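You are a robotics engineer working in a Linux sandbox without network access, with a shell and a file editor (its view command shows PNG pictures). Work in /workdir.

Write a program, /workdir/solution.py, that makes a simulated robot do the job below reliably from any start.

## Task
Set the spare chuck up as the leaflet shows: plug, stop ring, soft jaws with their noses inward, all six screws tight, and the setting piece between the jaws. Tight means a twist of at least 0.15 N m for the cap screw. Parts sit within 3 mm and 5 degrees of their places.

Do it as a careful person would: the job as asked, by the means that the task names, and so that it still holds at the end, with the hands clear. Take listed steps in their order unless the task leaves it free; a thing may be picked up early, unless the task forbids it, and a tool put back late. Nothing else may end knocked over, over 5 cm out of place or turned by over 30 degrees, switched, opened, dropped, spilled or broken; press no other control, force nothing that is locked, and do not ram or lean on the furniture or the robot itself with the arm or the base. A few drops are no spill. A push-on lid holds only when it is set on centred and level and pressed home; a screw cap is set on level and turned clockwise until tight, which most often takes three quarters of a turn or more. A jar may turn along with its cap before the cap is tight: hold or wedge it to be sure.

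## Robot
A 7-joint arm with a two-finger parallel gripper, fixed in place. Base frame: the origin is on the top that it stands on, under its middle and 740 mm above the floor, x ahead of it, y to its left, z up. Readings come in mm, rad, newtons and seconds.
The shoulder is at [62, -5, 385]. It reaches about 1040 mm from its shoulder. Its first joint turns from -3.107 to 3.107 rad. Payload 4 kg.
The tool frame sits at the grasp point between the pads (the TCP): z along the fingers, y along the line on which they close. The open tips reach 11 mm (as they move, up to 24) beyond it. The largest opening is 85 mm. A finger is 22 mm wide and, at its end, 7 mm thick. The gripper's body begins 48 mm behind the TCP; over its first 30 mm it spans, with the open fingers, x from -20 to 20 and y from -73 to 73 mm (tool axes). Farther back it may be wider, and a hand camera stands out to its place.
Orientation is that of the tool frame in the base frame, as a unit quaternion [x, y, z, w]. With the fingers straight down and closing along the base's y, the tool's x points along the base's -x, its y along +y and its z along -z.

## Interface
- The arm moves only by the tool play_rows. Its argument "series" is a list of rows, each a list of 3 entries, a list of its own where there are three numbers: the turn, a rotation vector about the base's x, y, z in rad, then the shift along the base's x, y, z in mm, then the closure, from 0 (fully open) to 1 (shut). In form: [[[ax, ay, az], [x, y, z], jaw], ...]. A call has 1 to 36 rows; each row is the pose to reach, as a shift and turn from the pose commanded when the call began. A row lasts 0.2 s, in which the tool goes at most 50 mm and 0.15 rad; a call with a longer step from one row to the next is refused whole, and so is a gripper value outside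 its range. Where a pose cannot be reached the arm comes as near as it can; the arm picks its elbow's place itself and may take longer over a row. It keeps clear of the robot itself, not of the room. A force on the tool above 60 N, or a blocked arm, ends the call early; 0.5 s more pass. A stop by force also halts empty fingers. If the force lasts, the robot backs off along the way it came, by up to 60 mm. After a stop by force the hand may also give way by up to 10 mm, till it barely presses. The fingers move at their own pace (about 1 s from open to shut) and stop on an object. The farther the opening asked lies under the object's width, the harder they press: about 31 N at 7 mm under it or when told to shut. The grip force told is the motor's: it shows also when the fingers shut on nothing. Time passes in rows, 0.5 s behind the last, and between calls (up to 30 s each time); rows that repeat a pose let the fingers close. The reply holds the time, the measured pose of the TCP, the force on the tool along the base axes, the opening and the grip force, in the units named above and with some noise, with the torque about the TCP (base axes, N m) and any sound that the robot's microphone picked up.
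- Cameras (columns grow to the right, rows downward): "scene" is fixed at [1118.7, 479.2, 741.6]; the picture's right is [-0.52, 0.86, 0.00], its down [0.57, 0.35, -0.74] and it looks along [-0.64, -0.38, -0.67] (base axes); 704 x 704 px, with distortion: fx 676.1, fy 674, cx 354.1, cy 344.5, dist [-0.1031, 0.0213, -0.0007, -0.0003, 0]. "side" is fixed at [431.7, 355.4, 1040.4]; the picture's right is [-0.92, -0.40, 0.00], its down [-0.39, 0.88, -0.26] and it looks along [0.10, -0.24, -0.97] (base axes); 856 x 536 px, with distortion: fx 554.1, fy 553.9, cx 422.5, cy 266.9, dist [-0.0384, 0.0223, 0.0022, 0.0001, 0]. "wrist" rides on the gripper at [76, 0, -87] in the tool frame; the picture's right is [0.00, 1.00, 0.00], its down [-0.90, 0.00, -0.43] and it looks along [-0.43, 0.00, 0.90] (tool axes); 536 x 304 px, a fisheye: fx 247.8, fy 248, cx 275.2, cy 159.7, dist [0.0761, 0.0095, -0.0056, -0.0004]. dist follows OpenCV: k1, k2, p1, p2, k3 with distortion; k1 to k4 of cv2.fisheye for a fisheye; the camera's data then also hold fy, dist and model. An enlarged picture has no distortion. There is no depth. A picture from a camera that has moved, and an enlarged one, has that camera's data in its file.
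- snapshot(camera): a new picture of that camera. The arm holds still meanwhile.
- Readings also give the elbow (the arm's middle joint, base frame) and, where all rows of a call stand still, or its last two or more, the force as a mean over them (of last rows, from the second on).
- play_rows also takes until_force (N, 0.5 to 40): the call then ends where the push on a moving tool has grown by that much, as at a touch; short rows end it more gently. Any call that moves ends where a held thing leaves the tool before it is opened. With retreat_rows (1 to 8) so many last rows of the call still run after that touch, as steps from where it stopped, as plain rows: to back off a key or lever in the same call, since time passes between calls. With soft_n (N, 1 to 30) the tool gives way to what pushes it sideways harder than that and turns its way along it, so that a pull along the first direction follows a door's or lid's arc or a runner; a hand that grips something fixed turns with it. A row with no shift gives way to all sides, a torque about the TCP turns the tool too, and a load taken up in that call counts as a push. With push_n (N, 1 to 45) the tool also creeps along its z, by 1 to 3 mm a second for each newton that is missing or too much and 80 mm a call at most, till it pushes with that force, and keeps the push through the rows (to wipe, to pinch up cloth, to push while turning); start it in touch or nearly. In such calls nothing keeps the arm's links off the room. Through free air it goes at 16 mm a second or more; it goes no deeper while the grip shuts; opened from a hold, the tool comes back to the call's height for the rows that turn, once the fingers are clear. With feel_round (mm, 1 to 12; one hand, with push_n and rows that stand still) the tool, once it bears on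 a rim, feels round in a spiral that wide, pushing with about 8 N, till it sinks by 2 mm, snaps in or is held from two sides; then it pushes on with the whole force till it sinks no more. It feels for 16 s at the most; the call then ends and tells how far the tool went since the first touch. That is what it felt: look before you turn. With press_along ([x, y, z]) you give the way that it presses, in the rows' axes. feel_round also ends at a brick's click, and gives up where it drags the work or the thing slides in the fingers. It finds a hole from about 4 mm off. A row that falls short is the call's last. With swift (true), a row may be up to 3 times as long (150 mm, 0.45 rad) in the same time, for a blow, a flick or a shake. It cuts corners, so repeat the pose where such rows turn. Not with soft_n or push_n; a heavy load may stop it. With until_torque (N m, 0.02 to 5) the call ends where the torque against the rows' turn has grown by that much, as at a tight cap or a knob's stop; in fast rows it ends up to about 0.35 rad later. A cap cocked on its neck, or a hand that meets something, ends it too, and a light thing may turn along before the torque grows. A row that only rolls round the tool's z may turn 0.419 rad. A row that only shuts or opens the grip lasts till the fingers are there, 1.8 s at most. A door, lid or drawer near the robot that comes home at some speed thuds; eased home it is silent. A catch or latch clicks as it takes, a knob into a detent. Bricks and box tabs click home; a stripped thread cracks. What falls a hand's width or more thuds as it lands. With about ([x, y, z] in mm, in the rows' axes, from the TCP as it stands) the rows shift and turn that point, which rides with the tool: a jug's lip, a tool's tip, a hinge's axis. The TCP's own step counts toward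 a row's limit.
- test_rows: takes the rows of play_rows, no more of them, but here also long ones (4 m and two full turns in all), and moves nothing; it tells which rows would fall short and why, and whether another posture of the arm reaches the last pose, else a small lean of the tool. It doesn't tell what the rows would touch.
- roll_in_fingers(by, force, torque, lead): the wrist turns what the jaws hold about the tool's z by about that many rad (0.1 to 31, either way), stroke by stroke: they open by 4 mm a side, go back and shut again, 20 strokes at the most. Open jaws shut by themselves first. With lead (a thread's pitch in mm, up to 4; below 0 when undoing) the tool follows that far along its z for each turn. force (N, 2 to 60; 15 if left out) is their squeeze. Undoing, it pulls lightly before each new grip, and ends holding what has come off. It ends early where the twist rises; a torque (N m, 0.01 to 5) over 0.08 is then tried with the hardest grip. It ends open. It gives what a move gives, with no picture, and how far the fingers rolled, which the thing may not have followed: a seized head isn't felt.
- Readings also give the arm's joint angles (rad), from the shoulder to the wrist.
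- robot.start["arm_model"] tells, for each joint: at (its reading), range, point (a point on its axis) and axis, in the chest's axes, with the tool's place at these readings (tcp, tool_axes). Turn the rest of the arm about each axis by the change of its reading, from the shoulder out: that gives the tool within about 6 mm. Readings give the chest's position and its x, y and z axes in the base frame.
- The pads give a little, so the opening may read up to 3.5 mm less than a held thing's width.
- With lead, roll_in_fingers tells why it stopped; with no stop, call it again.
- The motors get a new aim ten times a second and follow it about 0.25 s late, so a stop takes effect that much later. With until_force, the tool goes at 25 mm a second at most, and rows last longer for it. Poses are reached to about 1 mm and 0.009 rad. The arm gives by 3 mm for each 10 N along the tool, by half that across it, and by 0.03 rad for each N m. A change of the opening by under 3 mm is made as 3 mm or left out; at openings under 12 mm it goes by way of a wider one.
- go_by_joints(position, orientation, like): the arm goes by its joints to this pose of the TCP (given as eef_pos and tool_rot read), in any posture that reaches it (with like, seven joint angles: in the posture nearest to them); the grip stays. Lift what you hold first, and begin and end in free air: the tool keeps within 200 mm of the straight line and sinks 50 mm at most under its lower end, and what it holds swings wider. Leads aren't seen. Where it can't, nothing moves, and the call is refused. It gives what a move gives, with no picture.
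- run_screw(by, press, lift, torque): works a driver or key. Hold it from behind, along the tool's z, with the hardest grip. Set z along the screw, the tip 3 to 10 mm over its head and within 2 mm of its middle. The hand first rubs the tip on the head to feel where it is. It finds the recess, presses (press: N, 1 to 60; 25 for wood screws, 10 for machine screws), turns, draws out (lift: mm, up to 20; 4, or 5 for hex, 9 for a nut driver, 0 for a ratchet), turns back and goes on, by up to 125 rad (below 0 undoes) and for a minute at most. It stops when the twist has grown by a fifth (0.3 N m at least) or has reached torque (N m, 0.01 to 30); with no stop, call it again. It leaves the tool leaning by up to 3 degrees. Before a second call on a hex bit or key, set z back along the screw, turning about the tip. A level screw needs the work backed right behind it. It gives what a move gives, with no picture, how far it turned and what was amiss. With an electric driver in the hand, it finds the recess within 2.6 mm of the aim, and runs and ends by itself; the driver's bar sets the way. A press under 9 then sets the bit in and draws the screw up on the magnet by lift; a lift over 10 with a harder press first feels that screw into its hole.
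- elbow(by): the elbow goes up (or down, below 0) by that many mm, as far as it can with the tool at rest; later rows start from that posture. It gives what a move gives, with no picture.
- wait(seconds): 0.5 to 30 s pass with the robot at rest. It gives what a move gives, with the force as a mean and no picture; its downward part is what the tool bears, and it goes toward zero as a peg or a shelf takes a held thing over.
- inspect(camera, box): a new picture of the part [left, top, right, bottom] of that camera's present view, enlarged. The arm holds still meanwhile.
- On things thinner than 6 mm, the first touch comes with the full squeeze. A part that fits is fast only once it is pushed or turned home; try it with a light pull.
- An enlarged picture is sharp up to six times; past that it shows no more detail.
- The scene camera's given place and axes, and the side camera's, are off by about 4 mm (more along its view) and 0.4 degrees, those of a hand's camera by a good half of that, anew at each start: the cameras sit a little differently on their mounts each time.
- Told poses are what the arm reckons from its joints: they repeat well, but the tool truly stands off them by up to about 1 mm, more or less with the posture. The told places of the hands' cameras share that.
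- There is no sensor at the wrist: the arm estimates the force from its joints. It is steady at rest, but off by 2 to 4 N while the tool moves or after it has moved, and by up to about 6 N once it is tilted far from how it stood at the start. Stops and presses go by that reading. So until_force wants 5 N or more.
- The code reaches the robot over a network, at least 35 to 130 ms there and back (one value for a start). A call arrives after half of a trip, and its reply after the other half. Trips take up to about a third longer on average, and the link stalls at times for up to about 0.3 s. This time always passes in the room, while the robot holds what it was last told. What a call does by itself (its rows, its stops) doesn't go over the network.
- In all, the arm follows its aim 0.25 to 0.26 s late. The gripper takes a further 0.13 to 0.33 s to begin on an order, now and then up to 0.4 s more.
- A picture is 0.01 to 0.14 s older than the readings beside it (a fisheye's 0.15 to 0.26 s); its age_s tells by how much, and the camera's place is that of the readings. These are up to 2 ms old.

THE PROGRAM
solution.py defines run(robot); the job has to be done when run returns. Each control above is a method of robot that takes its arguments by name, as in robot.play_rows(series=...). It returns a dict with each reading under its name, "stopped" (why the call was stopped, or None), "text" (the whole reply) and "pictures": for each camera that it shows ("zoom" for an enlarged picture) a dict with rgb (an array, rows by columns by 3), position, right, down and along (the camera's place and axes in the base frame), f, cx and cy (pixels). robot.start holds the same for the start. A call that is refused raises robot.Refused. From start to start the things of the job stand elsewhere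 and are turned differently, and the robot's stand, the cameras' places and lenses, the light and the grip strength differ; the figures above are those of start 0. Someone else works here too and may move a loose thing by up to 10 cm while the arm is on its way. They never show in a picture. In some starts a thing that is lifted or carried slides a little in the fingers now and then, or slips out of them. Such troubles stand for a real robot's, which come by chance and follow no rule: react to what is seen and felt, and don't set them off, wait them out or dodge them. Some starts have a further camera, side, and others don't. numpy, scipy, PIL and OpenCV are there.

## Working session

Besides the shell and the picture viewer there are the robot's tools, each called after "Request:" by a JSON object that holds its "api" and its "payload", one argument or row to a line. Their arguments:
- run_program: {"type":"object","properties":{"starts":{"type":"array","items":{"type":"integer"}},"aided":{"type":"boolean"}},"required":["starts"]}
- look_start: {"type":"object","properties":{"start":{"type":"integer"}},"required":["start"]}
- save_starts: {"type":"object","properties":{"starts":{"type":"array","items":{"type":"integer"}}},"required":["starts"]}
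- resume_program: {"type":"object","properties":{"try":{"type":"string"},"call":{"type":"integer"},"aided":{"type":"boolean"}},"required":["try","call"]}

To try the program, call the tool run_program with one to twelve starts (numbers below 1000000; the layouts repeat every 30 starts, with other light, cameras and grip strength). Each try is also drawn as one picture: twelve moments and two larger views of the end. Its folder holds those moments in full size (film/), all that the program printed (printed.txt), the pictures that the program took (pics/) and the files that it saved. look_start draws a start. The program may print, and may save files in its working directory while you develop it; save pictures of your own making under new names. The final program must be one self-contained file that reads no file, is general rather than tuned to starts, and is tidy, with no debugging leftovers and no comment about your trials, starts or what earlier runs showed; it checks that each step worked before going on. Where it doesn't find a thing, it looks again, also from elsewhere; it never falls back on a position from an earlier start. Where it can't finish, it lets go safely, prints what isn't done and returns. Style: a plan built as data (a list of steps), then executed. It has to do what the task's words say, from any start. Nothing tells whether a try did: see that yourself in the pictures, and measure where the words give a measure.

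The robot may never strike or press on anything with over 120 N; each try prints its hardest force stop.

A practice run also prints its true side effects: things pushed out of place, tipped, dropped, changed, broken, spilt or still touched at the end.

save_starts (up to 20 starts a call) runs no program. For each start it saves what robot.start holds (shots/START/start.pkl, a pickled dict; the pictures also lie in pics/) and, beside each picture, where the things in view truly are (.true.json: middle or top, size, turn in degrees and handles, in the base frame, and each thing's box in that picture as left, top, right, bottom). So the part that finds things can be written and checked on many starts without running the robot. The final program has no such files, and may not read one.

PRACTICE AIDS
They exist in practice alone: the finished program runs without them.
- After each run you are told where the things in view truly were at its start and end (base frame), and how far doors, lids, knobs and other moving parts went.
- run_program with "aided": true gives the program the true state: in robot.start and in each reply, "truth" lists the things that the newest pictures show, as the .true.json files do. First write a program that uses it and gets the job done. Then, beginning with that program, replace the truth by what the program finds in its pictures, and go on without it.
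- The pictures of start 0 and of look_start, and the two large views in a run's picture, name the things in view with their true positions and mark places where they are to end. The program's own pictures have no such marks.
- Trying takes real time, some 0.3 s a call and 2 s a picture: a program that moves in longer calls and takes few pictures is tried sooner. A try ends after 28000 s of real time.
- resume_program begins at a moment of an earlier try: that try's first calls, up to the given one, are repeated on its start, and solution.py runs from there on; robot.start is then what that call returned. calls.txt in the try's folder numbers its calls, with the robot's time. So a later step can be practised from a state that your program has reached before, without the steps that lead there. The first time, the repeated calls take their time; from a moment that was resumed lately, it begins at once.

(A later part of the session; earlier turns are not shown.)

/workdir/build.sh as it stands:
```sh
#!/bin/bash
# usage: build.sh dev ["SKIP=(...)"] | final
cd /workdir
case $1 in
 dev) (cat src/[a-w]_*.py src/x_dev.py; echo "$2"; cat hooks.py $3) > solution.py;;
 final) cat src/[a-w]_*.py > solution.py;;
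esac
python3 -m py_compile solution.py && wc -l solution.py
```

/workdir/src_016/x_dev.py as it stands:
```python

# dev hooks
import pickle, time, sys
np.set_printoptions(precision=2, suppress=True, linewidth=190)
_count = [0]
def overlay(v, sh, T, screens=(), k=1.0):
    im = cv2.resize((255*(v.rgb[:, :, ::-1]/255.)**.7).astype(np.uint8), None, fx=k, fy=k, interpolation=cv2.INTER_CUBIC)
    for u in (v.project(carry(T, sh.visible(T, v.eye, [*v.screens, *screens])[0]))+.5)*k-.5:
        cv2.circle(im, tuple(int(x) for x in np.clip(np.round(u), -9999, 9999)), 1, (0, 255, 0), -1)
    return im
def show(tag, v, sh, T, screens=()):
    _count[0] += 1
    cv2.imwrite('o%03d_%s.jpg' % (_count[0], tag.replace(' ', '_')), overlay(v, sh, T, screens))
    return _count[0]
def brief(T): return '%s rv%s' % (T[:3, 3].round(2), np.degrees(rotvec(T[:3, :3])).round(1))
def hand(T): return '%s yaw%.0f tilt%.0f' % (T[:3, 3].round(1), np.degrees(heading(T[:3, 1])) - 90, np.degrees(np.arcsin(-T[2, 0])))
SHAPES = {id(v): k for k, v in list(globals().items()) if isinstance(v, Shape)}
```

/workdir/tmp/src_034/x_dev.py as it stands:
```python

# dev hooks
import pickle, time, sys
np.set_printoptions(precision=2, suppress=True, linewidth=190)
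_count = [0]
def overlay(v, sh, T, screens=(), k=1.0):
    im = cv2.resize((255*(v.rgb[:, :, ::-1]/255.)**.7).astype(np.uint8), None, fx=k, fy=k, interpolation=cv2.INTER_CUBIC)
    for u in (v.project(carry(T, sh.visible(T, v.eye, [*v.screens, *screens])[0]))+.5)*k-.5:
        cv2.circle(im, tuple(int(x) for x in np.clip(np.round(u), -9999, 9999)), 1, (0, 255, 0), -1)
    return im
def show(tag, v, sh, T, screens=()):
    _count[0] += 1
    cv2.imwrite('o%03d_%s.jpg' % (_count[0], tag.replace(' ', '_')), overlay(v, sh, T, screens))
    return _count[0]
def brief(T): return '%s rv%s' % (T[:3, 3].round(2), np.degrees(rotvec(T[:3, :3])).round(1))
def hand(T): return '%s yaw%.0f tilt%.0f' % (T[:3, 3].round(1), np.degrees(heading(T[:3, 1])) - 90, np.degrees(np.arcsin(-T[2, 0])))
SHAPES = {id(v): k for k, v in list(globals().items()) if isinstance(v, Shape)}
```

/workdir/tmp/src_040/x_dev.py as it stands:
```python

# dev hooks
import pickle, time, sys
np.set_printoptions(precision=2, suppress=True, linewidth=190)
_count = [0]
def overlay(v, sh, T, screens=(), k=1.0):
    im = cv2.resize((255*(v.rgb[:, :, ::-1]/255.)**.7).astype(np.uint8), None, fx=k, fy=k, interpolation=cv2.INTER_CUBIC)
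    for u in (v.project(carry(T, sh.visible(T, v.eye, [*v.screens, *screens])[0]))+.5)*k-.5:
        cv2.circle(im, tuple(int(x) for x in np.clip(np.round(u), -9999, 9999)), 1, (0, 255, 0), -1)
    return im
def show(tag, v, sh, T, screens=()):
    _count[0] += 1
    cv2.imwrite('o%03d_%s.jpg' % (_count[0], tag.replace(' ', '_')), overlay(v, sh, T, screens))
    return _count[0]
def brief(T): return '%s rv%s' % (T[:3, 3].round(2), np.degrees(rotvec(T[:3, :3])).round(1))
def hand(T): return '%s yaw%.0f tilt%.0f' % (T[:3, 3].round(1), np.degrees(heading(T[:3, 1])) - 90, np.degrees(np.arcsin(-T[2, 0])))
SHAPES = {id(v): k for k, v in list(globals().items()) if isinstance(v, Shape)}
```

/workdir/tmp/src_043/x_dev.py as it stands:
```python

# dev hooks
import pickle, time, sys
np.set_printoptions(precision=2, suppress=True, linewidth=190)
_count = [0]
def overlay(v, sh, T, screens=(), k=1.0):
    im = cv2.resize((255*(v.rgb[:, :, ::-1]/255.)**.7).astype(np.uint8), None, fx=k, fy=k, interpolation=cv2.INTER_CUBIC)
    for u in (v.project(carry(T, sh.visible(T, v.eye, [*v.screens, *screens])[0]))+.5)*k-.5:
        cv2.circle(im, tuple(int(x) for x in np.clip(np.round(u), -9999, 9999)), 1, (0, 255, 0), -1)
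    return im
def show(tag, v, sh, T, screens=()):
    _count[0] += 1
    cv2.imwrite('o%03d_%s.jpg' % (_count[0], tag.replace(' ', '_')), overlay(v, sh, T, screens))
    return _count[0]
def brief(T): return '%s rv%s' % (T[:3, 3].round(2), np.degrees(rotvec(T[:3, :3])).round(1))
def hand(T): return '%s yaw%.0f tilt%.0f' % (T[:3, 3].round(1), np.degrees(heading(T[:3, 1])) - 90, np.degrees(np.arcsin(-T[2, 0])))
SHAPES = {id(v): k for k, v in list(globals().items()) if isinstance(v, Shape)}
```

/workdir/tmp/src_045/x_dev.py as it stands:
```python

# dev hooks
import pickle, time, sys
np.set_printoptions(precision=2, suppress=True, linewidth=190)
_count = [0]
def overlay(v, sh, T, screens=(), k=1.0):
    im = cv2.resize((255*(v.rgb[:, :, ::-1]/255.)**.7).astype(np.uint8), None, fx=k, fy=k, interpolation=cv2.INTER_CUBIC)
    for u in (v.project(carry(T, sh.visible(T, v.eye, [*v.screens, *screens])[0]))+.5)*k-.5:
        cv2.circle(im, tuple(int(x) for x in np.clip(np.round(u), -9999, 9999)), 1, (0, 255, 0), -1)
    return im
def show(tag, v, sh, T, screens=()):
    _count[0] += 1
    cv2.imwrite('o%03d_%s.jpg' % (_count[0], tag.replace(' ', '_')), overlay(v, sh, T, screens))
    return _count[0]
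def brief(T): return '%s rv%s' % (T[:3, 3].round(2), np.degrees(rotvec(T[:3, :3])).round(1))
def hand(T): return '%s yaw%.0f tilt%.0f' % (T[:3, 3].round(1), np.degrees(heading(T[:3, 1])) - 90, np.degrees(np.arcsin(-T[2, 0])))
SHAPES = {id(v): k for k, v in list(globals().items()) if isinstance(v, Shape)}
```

```bash
cd /workdir && ./build.sh dev "RESUME=('043_start313',238); SKIP=('screw 2','screw 3','screw 4','screw 5','screw 6','setting piece')"
```

```text
2337 solution.py
```

Request:
{"api": "resume_program", "payload": {
  "try": "043_start313",
  "call": 238
}}

```text
start 313: the program ran to its end; ended at 711 s after 104 calls; force stops 0; side effects: none; picture: runs/046_start313/film.png
truly, at the start (base frame, mm): bore plug middle [780.0, 173.0, 15.0], turned -9.0 degrees; stop ring middle [840.0, -46.0, 8.0], turned 3.0 degrees; setting piece middle [231.0, -28.0, 20.0], turned 10.0 degrees; soft jaw middle [587.0, 161.0, 14.0], turned 64.0 degrees; soft jaw middle [683.0, 80.0, 14.0], turned -25.0 degrees; soft jaw middle [723.0, -24.0, 14.0], turned 137.0 degrees; cap screw middle [337.0, 133.0, 23.0], turned 0.0 degrees; cap screw middle [305.0, 133.0, 23.0], turned 0.0 degrees; cap screw middle [273.0, 133.0, 23.0], turned 0.0 degrees; cap screw middle [337.0, 97.0, 23.0], turned 0.0 degrees; cap screw middle [305.0, 97.0, 23.0], turned 0.0 degrees; cap screw middle [273.0, 97.0, 23.0], turned 0.0 degrees; t-handle hex key middle [320.0, -50.0, 64.0], turned 180.0 degrees
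truly, at the end (base frame, mm): bore plug middle [520.0, -10.0, 69.0], turned -28.0 degrees; stop ring middle [520.0, -10.0, 78.0], turned -16.0 degrees; setting piece middle [231.0, -28.0, 20.0], turned 10.0 degrees; soft jaw middle [520.0, -68.0, 93.0], turned -90.0 degrees; soft jaw middle [470.0, 19.0, 93.0], turned 150.0 degrees; soft jaw middle [570.0, 19.0, 93.0], turned 30.0 degrees; cap screw middle [520.0, -84.0, 95.0], turned -10.0 degrees; cap screw middle [456.0, 27.0, 95.0], turned -2.0 degrees; cap screw middle [584.0, 27.0, 95.0], turned -2.0 degrees; cap screw middle [520.0, -56.0, 95.0], turned 1.0 degrees; cap screw middle [480.0, 13.0, 95.0], turned 4.0 degrees; cap screw middle [560.0, 13.0, 89.0], turned -173.0 degrees; t-handle hex key middle [320.0, -51.0, 64.0], turned -180.0 degrees; leaflet middle [529.0, -264.0, 133.0], turned 170.0 degrees; jaw blank carton middle [60.0, -355.0, 42.0], turned 175.0 degrees
The chuck is set up.
```

```bash
cd /workdir && grep -v '^  *$' runs/046_start313/log.txt | cut -c1-150 | grep -v '^    #' | head -24; ./build.sh dev
```

```text
== tighten screw 1  (call 238, t 397, wall 0)
  peaks TOPPLED10 cpu0.2 ['[409.  99.   9.] 0.69', '[373.  87.   9.] 0.43', '[427. 102.   9.] 0.38']
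  peaks TOPPLED13 cpu0.1 ['[374.  91.  11.] 0.38', '[376.  88.  11.] 0.37', '[445.  97.  11.] 0.24']
  o002 level_fit KEY q0.40 at [410.21 100.83 116.  ] rv[-179.5  -12.8    0. ] d[-8.1  47.73 51.27] dr[  21.5 -127.4  122.5] TOPPLED13<-TOPPLED10 0.69 
  o003 leaning_fit KEY q0.66 at [426.32  -3.97  19.08] rv[   8.  -127.4 -116.6] d[-0.91  0.02  7.35] dr[-8.1  0.3 -2.2] TOPPLED10<-TOPPLED10 0.69 cpu5
  o004 level_fit KEY q0.17 at [267.82  79.53   3.69] rv[67.1 67.1 70.7] d[-0.88 -3.12  0.  ] dr[ 0.  -0.  -5.5] TOPPLED10<-TOPPLED10 0.43 cpu0.4
  o005 leaning_fit KEY q0.52 at [275.14  74.68  16.41] rv[89.4 43.7 99.6] d[ 6.14 -8.64 16.31] dr[37.2 -1.9 -2.8] TOPPLED10<-TOPPLED10 0.43 cpu5.8
  o006 level_fit KEY q0.33 at [416.96 101.79 116.  ] rv[-179.5  -12.8   -0. ] d[-7.37 46.46 51.27] dr[  -4.9  124.9 -118. ] TOPPLED13<-TOPPLED10 0.38 
  o007 leaning_fit KEY q0.43 at [411.15 100.83 114.51] rv[-179.3  -13.1    1.2] d[-13.97  45.66  49.79] dr[  -5.9  125.4 -118. ] TOPPLED13<-TOPPLED10 
  o008 level_fit KEY q0.40 at [433.33 208.42   3.69] rv[86.9  5.1  5.4] d[ -4.43  53.57 -51.27] dr[-89.6 -26.1 -14.6] TOPPLED10<-TOPPLED13 0.24 cpu0.4
  o009 leaning_fit KEY q0.60 at [423.97  -5.9   15.53] rv[  11.4 -124.3 -123.5] d[-29.05 -45.86 -42.97] dr[  33.  -115.   119.6] TOPPLED10<-TOPPLED13 
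  plan TOPPLED10 w22 [388.6  98.5  27.6] yaw-171 tilt2 -> TOPPLED10 [766.  82.   4.] drop0 cpu0.8
  o010 examine KEY q0.57 at [421.75  -3.71  11.11] rv[   5.3 -121.4 -127.9] d[-0.6   1.82 -0.  ] dr[ 0.  -0.  -3.8] 
  o011 level_fit KEY q0.27 at [411.01 100.47 116.  ] rv[179.8   8.    0. ] d[-6.38 47.35 43.92] dr[  16.5 -119.5  131.5] TOPPLED13<-TOPPLED10 1.66 cpu
  o012 leaning_fit KEY q0.85 at [424.69  -3.8   17.9 ] rv[   9.3 -127.7 -118.9] d[-0.81  0.36 -0.31] dr[ 1.1 -1.8 -0.7] TOPPLED10<-TOPPLED10 1.66 cpu0
  plan TOPPLED10 w22 [387.9  98.9  27.3] yaw-172 tilt-0 -> TOPPLED10 [766.  82.   4.] drop0 cpu0.7
  o013 check_hold KEY q0.91 at [766.47  81.63  17.31] rv[ 86.1 -20.4 -22.3] d[-0.45  0.22 -0.52] dr[-0.9  0.7 -0. ] 
  plan TOPPLED10 w76 [716.6 -13.3  20. ] yaw63 tilt38 -> KEY_IN_STAND [319. -51.   6.] drop0 cpu0.4
  o014 examine KEY q0.66 at [764.69  81.65   3.69] rv[ 85.2 -20.5 -21.6] d[-0.85 -0.15  0.  ] dr[ 0.  -0.   0.4] 
  o015 level_fit KEY q0.77 at [765.19  82.65   3.69] rv[ 85.2 -20.5 -21.6] d[-0.35  0.85  0.  ] dr[-0.  -0.   0.4] TOPPLED10<-TOPPLED10 2.00 cpu0.4
  plan TOPPLED10 w76 [716.5 -12.5  20. ] yaw63 tilt38 -> KEY_IN_STAND [319. -51.   6.] drop0 cpu0.4
  regrip z107.5
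  o016 check_hold KEY q0.88 at [318.2  -46.63  53.45] rv[ 2.1  0.1 15.5] d[-1.27  0.17 -2.27] dr[ 0.2 -2.5 -0. ] 
  plan KEY_IN_STAND w18 [319.1 -50.6 114.3] yaw-165 tilt-0 -> KEY_IN_STAND [319. -51.   6.] drop0 cpu0.0
2337 solution.py
```

Request:
{"api": "run_program", "payload": {
  "starts": [402,403,405,407,408,410,413,416,419,421,424,428]
}}

```text
start 402: the program ran to its end; ended at 1545 s after 642 calls; force stops 0; side effects: none; picture: runs/047_start402/film.png
truly, at the start (base frame, mm): bore plug middle [540.0, 594.0, 15.0], turned 11.0 degrees; stop ring middle [711.0, 468.0, 8.0], turned 42.0 degrees; setting piece middle [207.0, 57.0, 20.0], turned 84.0 degrees; soft jaw middle [405.0, 606.0, 14.0], turned 48.0 degrees; soft jaw middle [412.0, 498.0, 14.0], turned 179.0 degrees; soft jaw middle [534.0, 483.0, 14.0], turned 61.0 degrees; cap screw middle [180.0, 297.0, 23.0], turned 45.0 degrees; cap screw middle [157.0, 274.0, 23.0], turned 45.0 degrees; cap screw middle [134.0, 252.0, 23.0], turned 45.0 degrees; cap screw middle [205.0, 272.0, 23.0], turned 45.0 degrees; cap screw middle [182.0, 249.0, 23.0], turned 45.0 degrees; cap screw middle [160.0, 226.0, 23.0], turned 45.0 degrees; t-handle hex key middle [297.0, 156.0, 64.0], turned -135.0 degrees; leaflet middle [549.0, 70.0, 133.0], turned -152.0 degrees
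truly, at the end (base frame, mm): bore plug middle [410.0, 325.0, 69.0], turned 15.0 degrees; stop ring middle [410.0, 325.0, 78.0], turned 23.0 degrees; setting piece middle [410.0, 325.0, 106.0], turned 133.0 degrees; soft jaw middle [354.0, 310.0, 93.0], turned -165.0 degrees; soft jaw middle [425.0, 381.0, 93.0], turned 75.0 degrees; soft jaw middle [451.0, 284.0, 93.0], turned -45.0 degrees; cap screw middle [462.0, 273.0, 89.0], turned -142.0 degrees; cap screw middle [339.0, 306.0, 89.0], turned -130.0 degrees; cap screw middle [429.0, 397.0, 89.0], turned -119.0 degrees; cap screw middle [443.0, 293.0, 89.0], turned -118.0 degrees; cap screw middle [366.0, 313.0, 89.0], turned -136.0 degrees; cap screw middle [422.0, 370.0, 89.0], turned -135.0 degrees; t-handle hex key middle [298.0, 155.0, 64.0], turned -135.0 degrees; leaflet middle [549.0, 70.0, 133.0], turned -152.0 degrees
The chuck is set up.

start 403: the program ran to its end; ended at 1271 s after 512 calls; force stops 0; side effects: none; picture: runs/047_start403/film.png
truly, at the start (base frame, mm): bore plug middle [780.0, 173.0, 15.0], turned -9.0 degrees; stop ring middle [840.0, -46.0, 8.0], turned 3.0 degrees; setting piece middle [231.0, -28.0, 20.0], turned 10.0 degrees; soft jaw middle [587.0, 161.0, 14.0], turned 64.0 degrees; soft jaw middle [683.0, 80.0, 14.0], turned -25.0 degrees; soft jaw middle [723.0, -24.0, 14.0], turned 137.0 degrees; cap screw middle [337.0, 133.0, 23.0], turned 0.0 degrees; cap screw middle [305.0, 133.0, 23.0], turned 0.0 degrees; cap screw middle [273.0, 133.0, 23.0], turned 0.0 degrees; cap screw middle [337.0, 97.0, 23.0], turned 0.0 degrees; cap screw middle [305.0, 97.0, 23.0], turned 0.0 degrees; cap screw middle [273.0, 97.0, 23.0], turned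 0.0 degrees; t-handle hex key middle [320.0, -50.0, 64.0], turned 180.0 degrees
truly, at the end (base frame, mm): bore plug middle [520.0, -11.0, 69.0], turned -22.0 degrees; stop ring middle [520.0, -11.0, 78.0], turned -22.0 degrees; setting piece middle [520.0, -10.0, 106.0], turned -47.0 degrees; soft jaw middle [470.0, 19.0, 93.0], turned 150.0 degrees; soft jaw middle [520.0, -68.0, 93.0], turned -90.0 degrees; soft jaw middle [570.0, 19.0, 93.0], turned 30.0 degrees; cap screw middle [520.0, -84.0, 89.0], turned -177.0 degrees; cap screw middle [456.0, 27.0, 89.0], turned -174.0 degrees; cap screw middle [584.0, 27.0, 89.0], turned -168.0 degrees; cap screw middle [520.0, -56.0, 89.0], turned -167.0 degrees; cap screw middle [480.0, 13.0, 89.0], turned -163.0 degrees; cap screw middle [560.0, 13.0, 89.0], turned 165.0 degrees; t-handle hex key middle [320.0, -50.0, 64.0], turned 180.0 degrees; leaflet middle [529.0, -264.0, 133.0], turned 170.0 degrees
The chuck is set up.

start 405: the program ran to its end; ended at 1301 s after 523 calls; force stops 0; side effects: none; picture: runs/047_start405/film.png
truly, at the start (base frame, mm): bore plug middle [565.0, 663.0, 15.0], turned 143.0 degrees; stop ring middle [706.0, 450.0, 8.0], turned 86.0 degrees; setting piece middle [255.0, 56.0, 20.0], turned 75.0 degrees; soft jaw middle [438.0, 576.0, 14.0], turned -109.0 degrees; soft jaw middle [541.0, 396.0, 14.0], turned 135.0 degrees; soft jaw middle [648.0, 363.0, 14.0], turned -69.0 degrees; cap screw middle [180.0, 297.0, 23.0], turned 45.0 degrees; cap screw middle [157.0, 274.0, 23.0], turned 45.0 degrees; cap screw middle [134.0, 252.0, 23.0], turned 45.0 degrees; cap screw middle [205.0, 271.0, 23.0], turned 45.0 degrees; cap screw middle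 [182.0, 249.0, 23.0], turned 45.0 degrees; cap screw middle [160.0, 226.0, 23.0], turned 45.0 degrees
truly, at the end (base frame, mm): bore plug middle [410.0, 325.0, 69.0], turned -55.0 degrees; stop ring middle [410.0, 325.0, 78.0], turned -72.0 degrees; setting piece middle [410.0, 325.0, 106.0], turned 117.0 degrees; soft jaw middle [354.0, 310.0, 93.0], turned -165.0 degrees; soft jaw middle [452.0, 284.0, 93.0], turned -45.0 degrees; soft jaw middle [425.0, 381.0, 93.0], turned 75.0 degrees; cap screw middle [463.0, 273.0, 89.0], turned -144.0 degrees; cap screw middle [339.0, 306.0, 89.0], turned -129.0 degrees; cap screw middle [429.0, 397.0, 89.0], turned -135.0 degrees; cap screw middle [443.0, 293.0, 89.0], turned -119.0 degrees; cap screw middle [366.0, 313.0, 89.0], turned -129.0 degrees; cap screw middle [422.0, 370.0, 89.0], turned -128.0 degrees; t-handle hex key middle [298.0, 156.0, 64.0], turned -135.0 degrees; leaflet middle [625.0, 81.0, 133.0], turned -141.0 degrees
The chuck is set up.

start 407: the program ran to its end; ended at 1617 s after 684 calls; force stops 0; side effects: none; picture: runs/047_start407/film.png
truly, at the start (base frame, mm): bore plug middle [208.0, -277.0, 15.0], turned 126.0 degrees; stop ring middle [161.0, -201.0, 8.0], turned 2.0 degrees; setting piece middle [829.0, -80.0, 20.0], turned 156.0 degrees; soft jaw middle [337.0, -224.0, 14.0], turned -158.0 degrees; soft jaw middle [303.0, -136.0, 14.0], turned -62.0 degrees; soft jaw middle [260.0, 0.0, 14.0], turned 164.0 degrees; cap screw middle [663.0, -233.0, 23.0], turned 180.0 degrees; cap screw middle [695.0, -233.0, 23.0], turned 180.0 degrees; cap screw middle [727.0, -233.0, 23.0], turned 180.0 degrees; cap screw middle [663.0, -197.0, 23.0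], turned 180.0 degrees; cap screw middle [695.0, -197.0, 23.0], turned 180.0 degrees; cap screw middle [727.0, -197.0, 23.0], turned 180.0 degrees; t-handle hex key middle [680.0, -50.0, 64.0], turned 0.0 degrees; leaflet middle [363.0, 164.0, 133.0], turned -2.0 degrees
truly, at the end (base frame, mm): bore plug middle [480.0, -90.0, 69.0], turned 166.0 degrees; stop ring middle [480.0, -90.0, 78.0], turned -10.0 degrees; setting piece middle [480.0, -90.0, 106.0], turned -172.0 degrees; soft jaw middle [530.0, -119.0, 93.0], turned -30.0 degrees; soft jaw middle [429.0, -119.0, 93.0], turned -150.0 degrees; soft jaw middle [480.0, -32.0, 93.0], turned 90.0 degrees; cap screw middle [440.0, -113.0, 89.0], turned -122.0 degrees; cap screw middle [520.0, -113.0, 89.0], turned 40.0 degrees; cap screw middle [480.0, -44.0, 89.0], turned 19.0 degrees; cap screw middle [416.0, -127.0, 89.0], turned 28.0 degrees; cap screw middle [544.0, -127.0, 89.0], turned 12.0 degrees; cap screw middle [480.0, -16.0, 89.0], turned 5.0 degrees; t-handle hex key middle [679.0, -49.0, 64.0], turned 0.0 degrees; leaflet middle [363.0, 164.0, 133.0], turned -2.0 degrees
Trying to put the stop ring on the plug: the stop ring slipped out of the fingers.
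Trying to put the stop ring on the plug: the stop ring slipped out of the fingers.
Trying to put in screw 1: the screw slipped out of the fingers.
Trying to put in screw 3: the screw slipped out of the fingers.
The chuck is set up.

start 408: the program ran to its end; ended at 1292 s after 514 calls; force stops 0; side effects: none; picture: runs/047_start408/film.png
truly, at the start (base frame, mm): bore plug middle [863.0, 119.0, 15.0], turned 0.0 degrees; stop ring middle [788.0, -67.0, 8.0], turned -36.0 degrees; setting piece middle [190.0, -83.0, 20.0], turned -25.0 degrees; soft jaw middle [636.0, 167.0, 14.0], turned -56.0 degrees; soft jaw middle [724.0, 109.0, 14.0], turned -154.0 degrees; soft jaw middle [674.0, 15.0, 14.0], turned -106.0 degrees; cap screw middle [337.0, 133.0, 23.0], turned 0.0 degrees; cap screw middle [305.0, 133.0, 23.0], turned 0.0 degrees; cap screw middle [273.0, 133.0, 23.0], turned 0.0 degrees; cap screw middle [337.0, 97.0, 23.0], turned 0.0 degrees; cap screw middle [305.0, 97.0, 23.0], turned 0.0 degrees; cap screw middle [273.0, 97.0, 23.0], turned 0.0 degrees; t-handle hex key middle [320.0, -50.0, 64.0], turned 180.0 degrees
truly, at the end (base frame, mm): bore plug middle [520.0, -10.0, 69.0], turned -173.0 degrees; stop ring middle [520.0, -10.0, 78.0], turned -58.0 degrees; setting piece middle [521.0, -10.0, 106.0], turned 37.0 degrees; soft jaw middle [570.0, 19.0, 93.0], turned 30.0 degrees; soft jaw middle [470.0, 19.0, 93.0], turned 150.0 degrees; soft jaw middle [520.0, -68.0, 93.0], turned -90.0 degrees; cap screw middle [520.0, -84.0, 89.0], turned -175.0 degrees; cap screw middle [456.0, 27.0, 89.0], turned -175.0 degrees; cap screw middle [584.0, 27.0, 89.0], turned -174.0 degrees; cap screw middle [520.0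, -56.0, 89.0], turned -174.0 degrees; cap screw middle [480.0, 13.0, 89.0], turned -170.0 degrees; cap screw middle [560.0, 13.0, 89.0], turned 177.0 degrees; t-handle hex key middle [320.0, -50.0, 64.0], turned 180.0 degrees; leaflet middle [557.0, -236.0, 133.0], turned -176.0 degrees
The chuck is set up.

start 410: the program ran to its end; ended at 1659 s after 683 calls; force stops 0; side effects: none; picture: runs/047_start410/film.png
truly, at the start (base frame, mm): bore plug middle [850.0, 143.0, 15.0], turned -3.0 degrees; stop ring middle [877.0, 7.0, 8.0], turned -20.0 degrees; setting piece middle [193.0, -91.0, 20.0], turned 3.0 degrees; soft jaw middle [614.0, 150.0, 14.0], turned 40.0 degrees; soft jaw middle [712.0, 25.0, 14.0], turned -180.0 degrees; soft jaw middle [703.0, -61.0, 14.0], turned -56.0 degrees; cap screw middle [337.0, 133.0, 23.0], turned 0.0 degrees; cap screw middle [302.0, 164.0, 5.0], turned 93.0 degrees; cap screw middle [273.0, 133.0, 23.0], turned 0.0 degrees; cap screw middle [337.0, 97.0, 23.0], turned 0.0 degrees; cap screw middle [305.0, 97.0, 23.0], turned 0.0 degrees; cap screw middle [273.0, 97.0, 23.0], turned 0.0 degrees; t-handle hex key middle [320.0, -50.0, 64.0], turned 180.0 degrees; leaflet middle [622.0, -275.0, 133.0], turned 178.0 degrees
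truly, at the end (base frame, mm): bore plug middle [520.0, -10.0, 69.0], turned 176.0 degrees; stop ring middle [520.0, -10.0, 78.0], turned 48.0 degrees; setting piece middle [520.0, -10.0, 106.0], turned 50.0 degrees; soft jaw middle [570.0, 19.0, 93.0], turned 30.0 degrees; soft jaw middle [520.0, -68.0, 93.0], turned -90.0 degrees; soft jaw middle [470.0, 19.0, 93.0], turned 150.0 degrees; cap screw middle [520.0, -84.0, 89.0], turned 179.0 degrees; cap screw middle [584.0, 27.0, 89.0], turned 83.0 degrees; cap screw middle [456.0, 27.0, 89.0], turned 168.0 degrees; cap screw middle [520.0, -56.0, 89.0], turned -164.0 degrees; cap screw middle [480.0, 13.0, 89.0], turned -170.0 degrees; cap screw middle [560.0, 13.0, 89.0], turned 175.0 degrees; t-handle hex key middle [320.0, -50.0, 64.0], turned -180.0 degrees; leaflet middle [622.0, -275.0, 133.0], turned 178.0 degrees
Trying to put the stop ring on the plug: the stop ring slipped out of the fingers.
Trying to put in screw 2: the screw slipped out of the fingers.
Trying to put in screw 2: the screw slipped out of the fingers.
Trying to put in screw 2: the screw slipped out of the fingers.
Trying to put in screw 2: the screw slipped out of the fingers.
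Trying to put in screw 2: the fingers did not get hold of the screw.
The chuck is set up.

start 413: the program ran to its end; ended at 657 s after 393 calls; force stops 0; side effects: jaw key on the floor; picture: runs/047_start413/film.png
truly, at the start (base frame, mm): bore plug middle [871.0, 78.0, 15.0], turned -19.0 degrees; stop ring middle [835.0, -125.0, 8.0], turned -20.0 degrees; setting piece middle [177.0, 47.0, 20.0], turned -34.0 degrees; soft jaw middle [641.0, 159.0, 14.0], turned -83.0 degrees; soft jaw middle [720.0, 67.0, 14.0], turned -178.0 degrees; soft jaw middle [740.0, -33.0, 14.0], turned -10.0 degrees; cap screw middle [337.0, 133.0, 23.0], turned 0.0 degrees; cap screw middle [305.0, 133.0, 23.0], turned 0.0 degrees; cap screw middle [273.0, 133.0, 23.0], turned 0.0 degrees; cap screw middle [337.0, 97.0, 23.0], turned 0.0 degrees; cap screw middle [305.0, 97.0, 23.0], turned 0.0 degrees; cap screw middle [273.0, 97.0, 23.0], turned 0.0 degrees; t-handle hex key middle [320.0, -50.0, 64.0], turned 180.0 degrees
truly, at the end (base frame, mm): bore plug middle [520.0, -10.0, 69.0], turned 127.0 degrees; stop ring middle [520.0, -10.0, 78.0], turned -172.0 degrees; setting piece middle [177.0, 47.0, 20.0], turned -34.0 degrees; soft jaw middle [470.0, 19.0, 93.0], turned 150.0 degrees; soft jaw middle [570.0, 19.0, 93.0], turned 30.0 degrees; soft jaw middle [520.0, -68.0, 93.0], turned -90.0 degrees; cap screw middle [520.0, -84.0, 95.0], turned -16.0 degrees; cap screw middle [456.0, 27.0, 95.0], turned -1.0 degrees; cap screw middle [584.0, 27.0, 95.0], turned 0.0 degrees; cap screw middle [520.0, -56.0, 95.0], turned 4.0 degrees; cap screw middle [480.0, 13.0, 95.0], turned 1.0 degrees; cap screw middle [560.0, 13.0, 95.0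], turned -12.0 degrees; chuck grease box middle [970.0, -370.0, 28.0], turned -176.0 degrees; leaflet middle [506.0, -300.0, 133.0], turned -177.0 degrees
Trying to put the stop ring on the plug: the stop ring slipped out of the fingers.
Trying to tighten screw 1: the key slipped out of the fingers.
Trying to tighten screw 1: the key slipped out of the fingers.
Trying to tighten screw 1: no key was found that the hand can take.
Trying to tighten screw 1: no key was found that the hand can take.
Trying to tighten screw 1: no key was found that the hand can take.
Not done: tighten screw 1; tighten screw 2; tighten screw 3; tighten screw 4; tighten screw 5; tighten screw 6

start 416: the program ran to its end; ended at 1299 s after 510 calls; force stops 0; side effects: none; picture: runs/047_start416/film.png
truly, at the start (base frame, mm): bore plug middle [496.0, 687.0, 15.0], turned 64.0 degrees; stop ring middle [579.0, 611.0, 8.0], turned 67.0 degrees; setting piece middle [149.0, 83.0, 20.0], turned 60.0 degrees; soft jaw middle [332.0, 595.0, 14.0], turned 70.0 degrees; soft jaw middle [405.0, 577.0, 14.0], turned -133.0 degrees; soft jaw middle [512.0, 558.0, 14.0], turned 179.0 degrees; cap screw middle [109.0, 368.0, 23.0], turned 45.0 degrees; cap screw middle [86.0, 345.0, 23.0], turned 45.0 degrees; cap screw middle [64.0, 322.0, 23.0], turned 45.0 degrees; cap screw middle [134.0, 342.0, 23.0], turned 45.0 degrees; cap screw middle [112.0, 320.0, 23.0], turned 45.0 degrees; cap screw middle [89.0, 297.0, 23.0], turned 45.0 degrees; leaflet middle [587.0, 295.0, 133.0], turned -129.0 degrees; t-handle hex key middle [226.0, 226.0, 64.0], turned -135.0 degrees
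truly, at the end (base frame, mm): bore plug middle [339.0, 396.0, 69.0], turned -94.0 degrees; stop ring middle [339.0, 396.0, 78.0], turned 31.0 degrees; setting piece middle [339.0, 396.0, 106.0], turned 109.0 degrees; soft jaw middle [283.0, 381.0, 93.0], turned -165.0 degrees; soft jaw middle [380.0, 355.0, 93.0], turned -45.0 degrees; soft jaw middle [355.0, 452.0, 93.0], turned 75.0 degrees; cap screw middle [392.0, 344.0, 89.0], turned -125.0 degrees; cap screw middle [268.0, 377.0, 89.0], turned -130.0 degrees; cap screw middle [359.0, 467.0, 89.0], turned -131.0 degrees; cap screw middle [372.0, 363.0, 89.0], turned -144.0 degrees; cap screw middle [295.0, 384.0, 89.0], turned -125.0 degrees; cap screw middle [351.0, 440.0, 89.0], turned -116.0 degrees; t-handle hex key middle [225.0, 226.0, 64.0], turned -134.0 degrees; leaflet middle [587.0, 295.0, 133.0], turned -129.0 degrees
The chuck is set up.

start 419: the program ran to its end; ended at 1861 s after 833 calls; force stops 0; side effects: none; picture: runs/047_start419/film.png
truly, at the start (base frame, mm): bore plug middle [78.0, -813.0, 15.0], turned -69.0 degrees; stop ring middle [-28.0, -780.0, 8.0], turned -55.0 degrees; setting piece middle [-39.0, -209.0, 20.0], turned -123.0 degrees; soft jaw middle [148.0, -686.0, 14.0], turned -12.0 degrees; soft jaw middle [3.0, -671.0, 14.0], turned 77.0 degrees; soft jaw middle [-88.0, -691.0, 14.0], turned -85.0 degrees; cap screw middle [133.0, -337.0, 23.0], turned -90.0 degrees; cap screw middle [133.0, -305.0, 23.0], turned -90.0 degrees; cap screw middle [133.0, -273.0, 23.0], turned -90.0 degrees; cap screw middle [97.0, -337.0, 23.0], turned -90.0 degrees; cap screw middle [97.0, -305.0, 23.0], turned -90.0 degrees; cap screw middle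 [97.0, -273.0, 23.0], turned -90.0 degrees; t-handle hex key middle [-50.0, -320.0, 64.0], turned 90.0 degrees
truly, at the end (base frame, mm): bore plug middle [-10.0, -520.0, 69.0], turned 136.0 degrees; stop ring middle [-10.0, -520.0, 78.0], turned -166.0 degrees; setting piece middle [-10.0, -521.0, 106.0], turned -56.0 degrees; soft jaw middle [19.0, -470.0, 93.0], turned 60.0 degrees; soft jaw middle [-68.0, -520.0, 93.0], turned 180.0 degrees; soft jaw middle [19.0, -570.0, 93.0], turned -60.0 degrees; cap screw middle [-84.0, -520.0, 89.0], turned 101.0 degrees; cap screw middle [27.0, -456.0, 89.0], turned 82.0 degrees; cap screw middle [27.0, -584.0, 89.0], turned 109.0 degrees; cap screw middle [-56.0, -520.0, 89.0], turned 84.0 degrees; cap screw middle [13.0, -480.0, 89.0], turned 88.0 degrees; cap screw middle [13.0, -560.0, 89.0], turned 96.0 degrees; t-handle hex key middle [-50.0, -320.0, 64.0], turned 90.0 degrees; leaflet middle [-329.0, -469.0, 133.0], turned 88.0 degrees
Trying to set soft jaw 3, nose inward: the soft jaw slipped out of the fingers.
Trying to set soft jaw 3, nose inward: the soft jaw slipped out of the fingers.
Trying to set soft jaw 3, nose inward: the fingers did not get hold of the soft jaw.
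The chuck is set up.

start 421: the program ran to its end; ended at 1276 s after 514 calls; force stops 0; side effects: none; picture: runs/047_start421/film.png
truly, at the start (base frame, mm): bore plug middle [873.0, 65.0, 15.0], turned -63.0 degrees; stop ring middle [784.0, -107.0, 8.0], turned -15.0 degrees; setting piece middle [206.0, -95.0, 20.0], turned -38.0 degrees; soft jaw middle [719.0, 101.0, 14.0], turned 28.0 degrees; soft jaw middle [676.0, 10.0, 14.0], turned 166.0 degrees; soft jaw middle [702.0, -116.0, 14.0], turned -5.0 degrees; cap screw middle [337.0, 133.0, 23.0], turned 0.0 degrees; cap screw middle [305.0, 133.0, 23.0], turned 0.0 degrees; cap screw middle [273.0, 133.0, 23.0], turned 0.0 degrees; cap screw middle [337.0, 97.0, 23.0], turned 0.0 degrees; cap screw middle [305.0, 97.0, 23.0], turned 0.0 degrees; cap screw middle [273.0, 97.0, 23.0], turned 0.0 degrees
truly, at the end (base frame, mm): bore plug middle [520.0, -10.0, 69.0], turned 91.0 degrees; stop ring middle [520.0, -10.0, 78.0], turned -37.0 degrees; setting piece middle [520.0, -10.0, 106.0], turned -3.0 degrees; soft jaw middle [570.0, 19.0, 93.0], turned 30.0 degrees; soft jaw middle [520.0, -68.0, 93.0], turned -90.0 degrees; soft jaw middle [470.0, 19.0, 93.0], turned 150.0 degrees; cap screw middle [520.0, -84.0, 89.0], turned 169.0 degrees; cap screw middle [456.0, 27.0, 89.0], turned -172.0 degrees; cap screw middle [584.0, 27.0, 89.0], turned -169.0 degrees; cap screw middle [520.0, -56.0, 89.0], turned -170.0 degrees; cap screw middle [480.0, 13.0, 89.0], turned -176.0 degrees; cap screw middle [560.0, 13.0, 89.0], turned 174.0 degrees; t-handle hex key middle [320.0, -50.0, 64.0], turned 180.0 degrees; leaflet middle [562.0, -273.0, 133.0], turned -175.0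 degrees
The chuck is set up.

start 424: the program ran to its end; ended at 1249 s after 512 calls; force stops 0; side effects: none; picture: runs/047_start424/film.png
truly, at the start (base frame, mm): bore plug middle [848.0, 88.0, 15.0], turned 81.0 degrees; stop ring middle [817.0, -142.0, 8.0], turned 3.0 degrees; setting piece middle [196.0, -76.0, 20.0], turned -13.0 degrees; soft jaw middle [768.0, 146.0, 14.0], turned -45.0 degrees; soft jaw middle [689.0, 128.0, 14.0], turned 176.0 degrees; soft jaw middle [703.0, -71.0, 14.0], turned -20.0 degrees; cap screw middle [337.0, 133.0, 23.0], turned 0.0 degrees; cap screw middle [305.0, 133.0, 23.0], turned 0.0 degrees; cap screw middle [273.0, 133.0, 23.0], turned 0.0 degrees; cap screw middle [337.0, 97.0, 23.0], turned 0.0 degrees; cap screw middle [305.0, 97.0, 23.0], turned 0.0 degrees; cap screw middle [273.0, 97.0, 23.0], turned 0.0 degrees
truly, at the end (base frame, mm): bore plug middle [520.0, -10.0, 69.0], turned -127.0 degrees; stop ring middle [520.0, -10.0, 78.0], turned -14.0 degrees; setting piece middle [520.0, -10.0, 106.0], turned 45.0 degrees; soft jaw middle [570.0, 19.0, 93.0], turned 30.0 degrees; soft jaw middle [470.0, 19.0, 93.0], turned 150.0 degrees; soft jaw middle [520.0, -68.0, 93.0], turned -90.0 degrees; cap screw middle [520.0, -84.0, 89.0], turned 172.0 degrees; cap screw middle [456.0, 27.0, 89.0], turned -167.0 degrees; cap screw middle [584.0, 27.0, 89.0], turned -175.0 degrees; cap screw middle [520.0, -56.0, 89.0], turned -170.0 degrees; cap screw middle [480.0, 13.0, 89.0], turned -175.0 degrees; cap screw middle [560.0, 13.0, 89.0], turned 176.0 degrees; t-handle hex key middle [320.0, -50.0, 64.0], turned -180.0 degrees; leaflet middle [390.0, -299.0, 133.0], turned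 -178.0 degrees
The chuck is set up.

start 428: the program ran to its end; ended at 1369 s after 559 calls; force stops 0; side effects: none; picture: runs/047_start428/film.png
truly, at the start (base frame, mm): bore plug middle [856.0, 107.0, 15.0], turned 5.0 degrees; stop ring middle [826.0, -80.0, 8.0], turned 25.0 degrees; setting piece middle [164.0, 54.0, 20.0], turned 1.0 degrees; soft jaw middle [611.0, 130.0, 14.0], turned -20.0 degrees; soft jaw middle [742.0, 71.0, 14.0], turned -166.0 degrees; soft jaw middle [695.0, -87.0, 14.0], turned -40.0 degrees; cap screw middle [426.0, 173.0, 5.0], turned 19.0 degrees; cap screw middle [305.0, 133.0, 23.0], turned 0.0 degrees; cap screw middle [273.0, 133.0, 23.0], turned 0.0 degrees; cap screw middle [337.0, 97.0, 23.0], turned 0.0 degrees; cap screw middle [305.0, 97.0, 23.0], turned 0.0 degrees; cap screw middle [273.0, 97.0, 23.0], turned 0.0 degrees; t-handle hex key middle [320.0, -50.0, 64.0], turned 180.0 degrees; leaflet middle [539.0, -321.0, 133.0], turned -178.0 degrees
truly, at the end (base frame, mm): bore plug middle [520.0, -10.0, 69.0], turned 165.0 degrees; stop ring middle [520.0, -10.0, 78.0], turned 4.0 degrees; setting piece middle [520.0, -10.0, 106.0], turned 0.0 degrees; soft jaw middle [520.0, -68.0, 93.0], turned -90.0 degrees; soft jaw middle [570.0, 19.0, 93.0], turned 30.0 degrees; soft jaw middle [470.0, 19.0, 93.0], turned 150.0 degrees; cap screw middle [520.0, -84.0, 89.0], turned 90.0 degrees; cap screw middle [456.0, 27.0, 89.0], turned -178.0 degrees; cap screw middle [584.0, 27.0, 89.0], turned -174.0 degrees; cap screw middle [520.0, -56.0, 89.0], turned 177.0 degrees; cap screw middle [480.0, 13.0, 89.0], turned -175.0 degrees; cap screw middle [560.0, 13.0, 89.0], turned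 168.0 degrees; t-handle hex key middle [320.0, -50.0, 64.0], turned 180.0 degrees; leaflet middle [539.0, -321.0, 133.0], turned -178.0 degrees
The chuck is set up.
```

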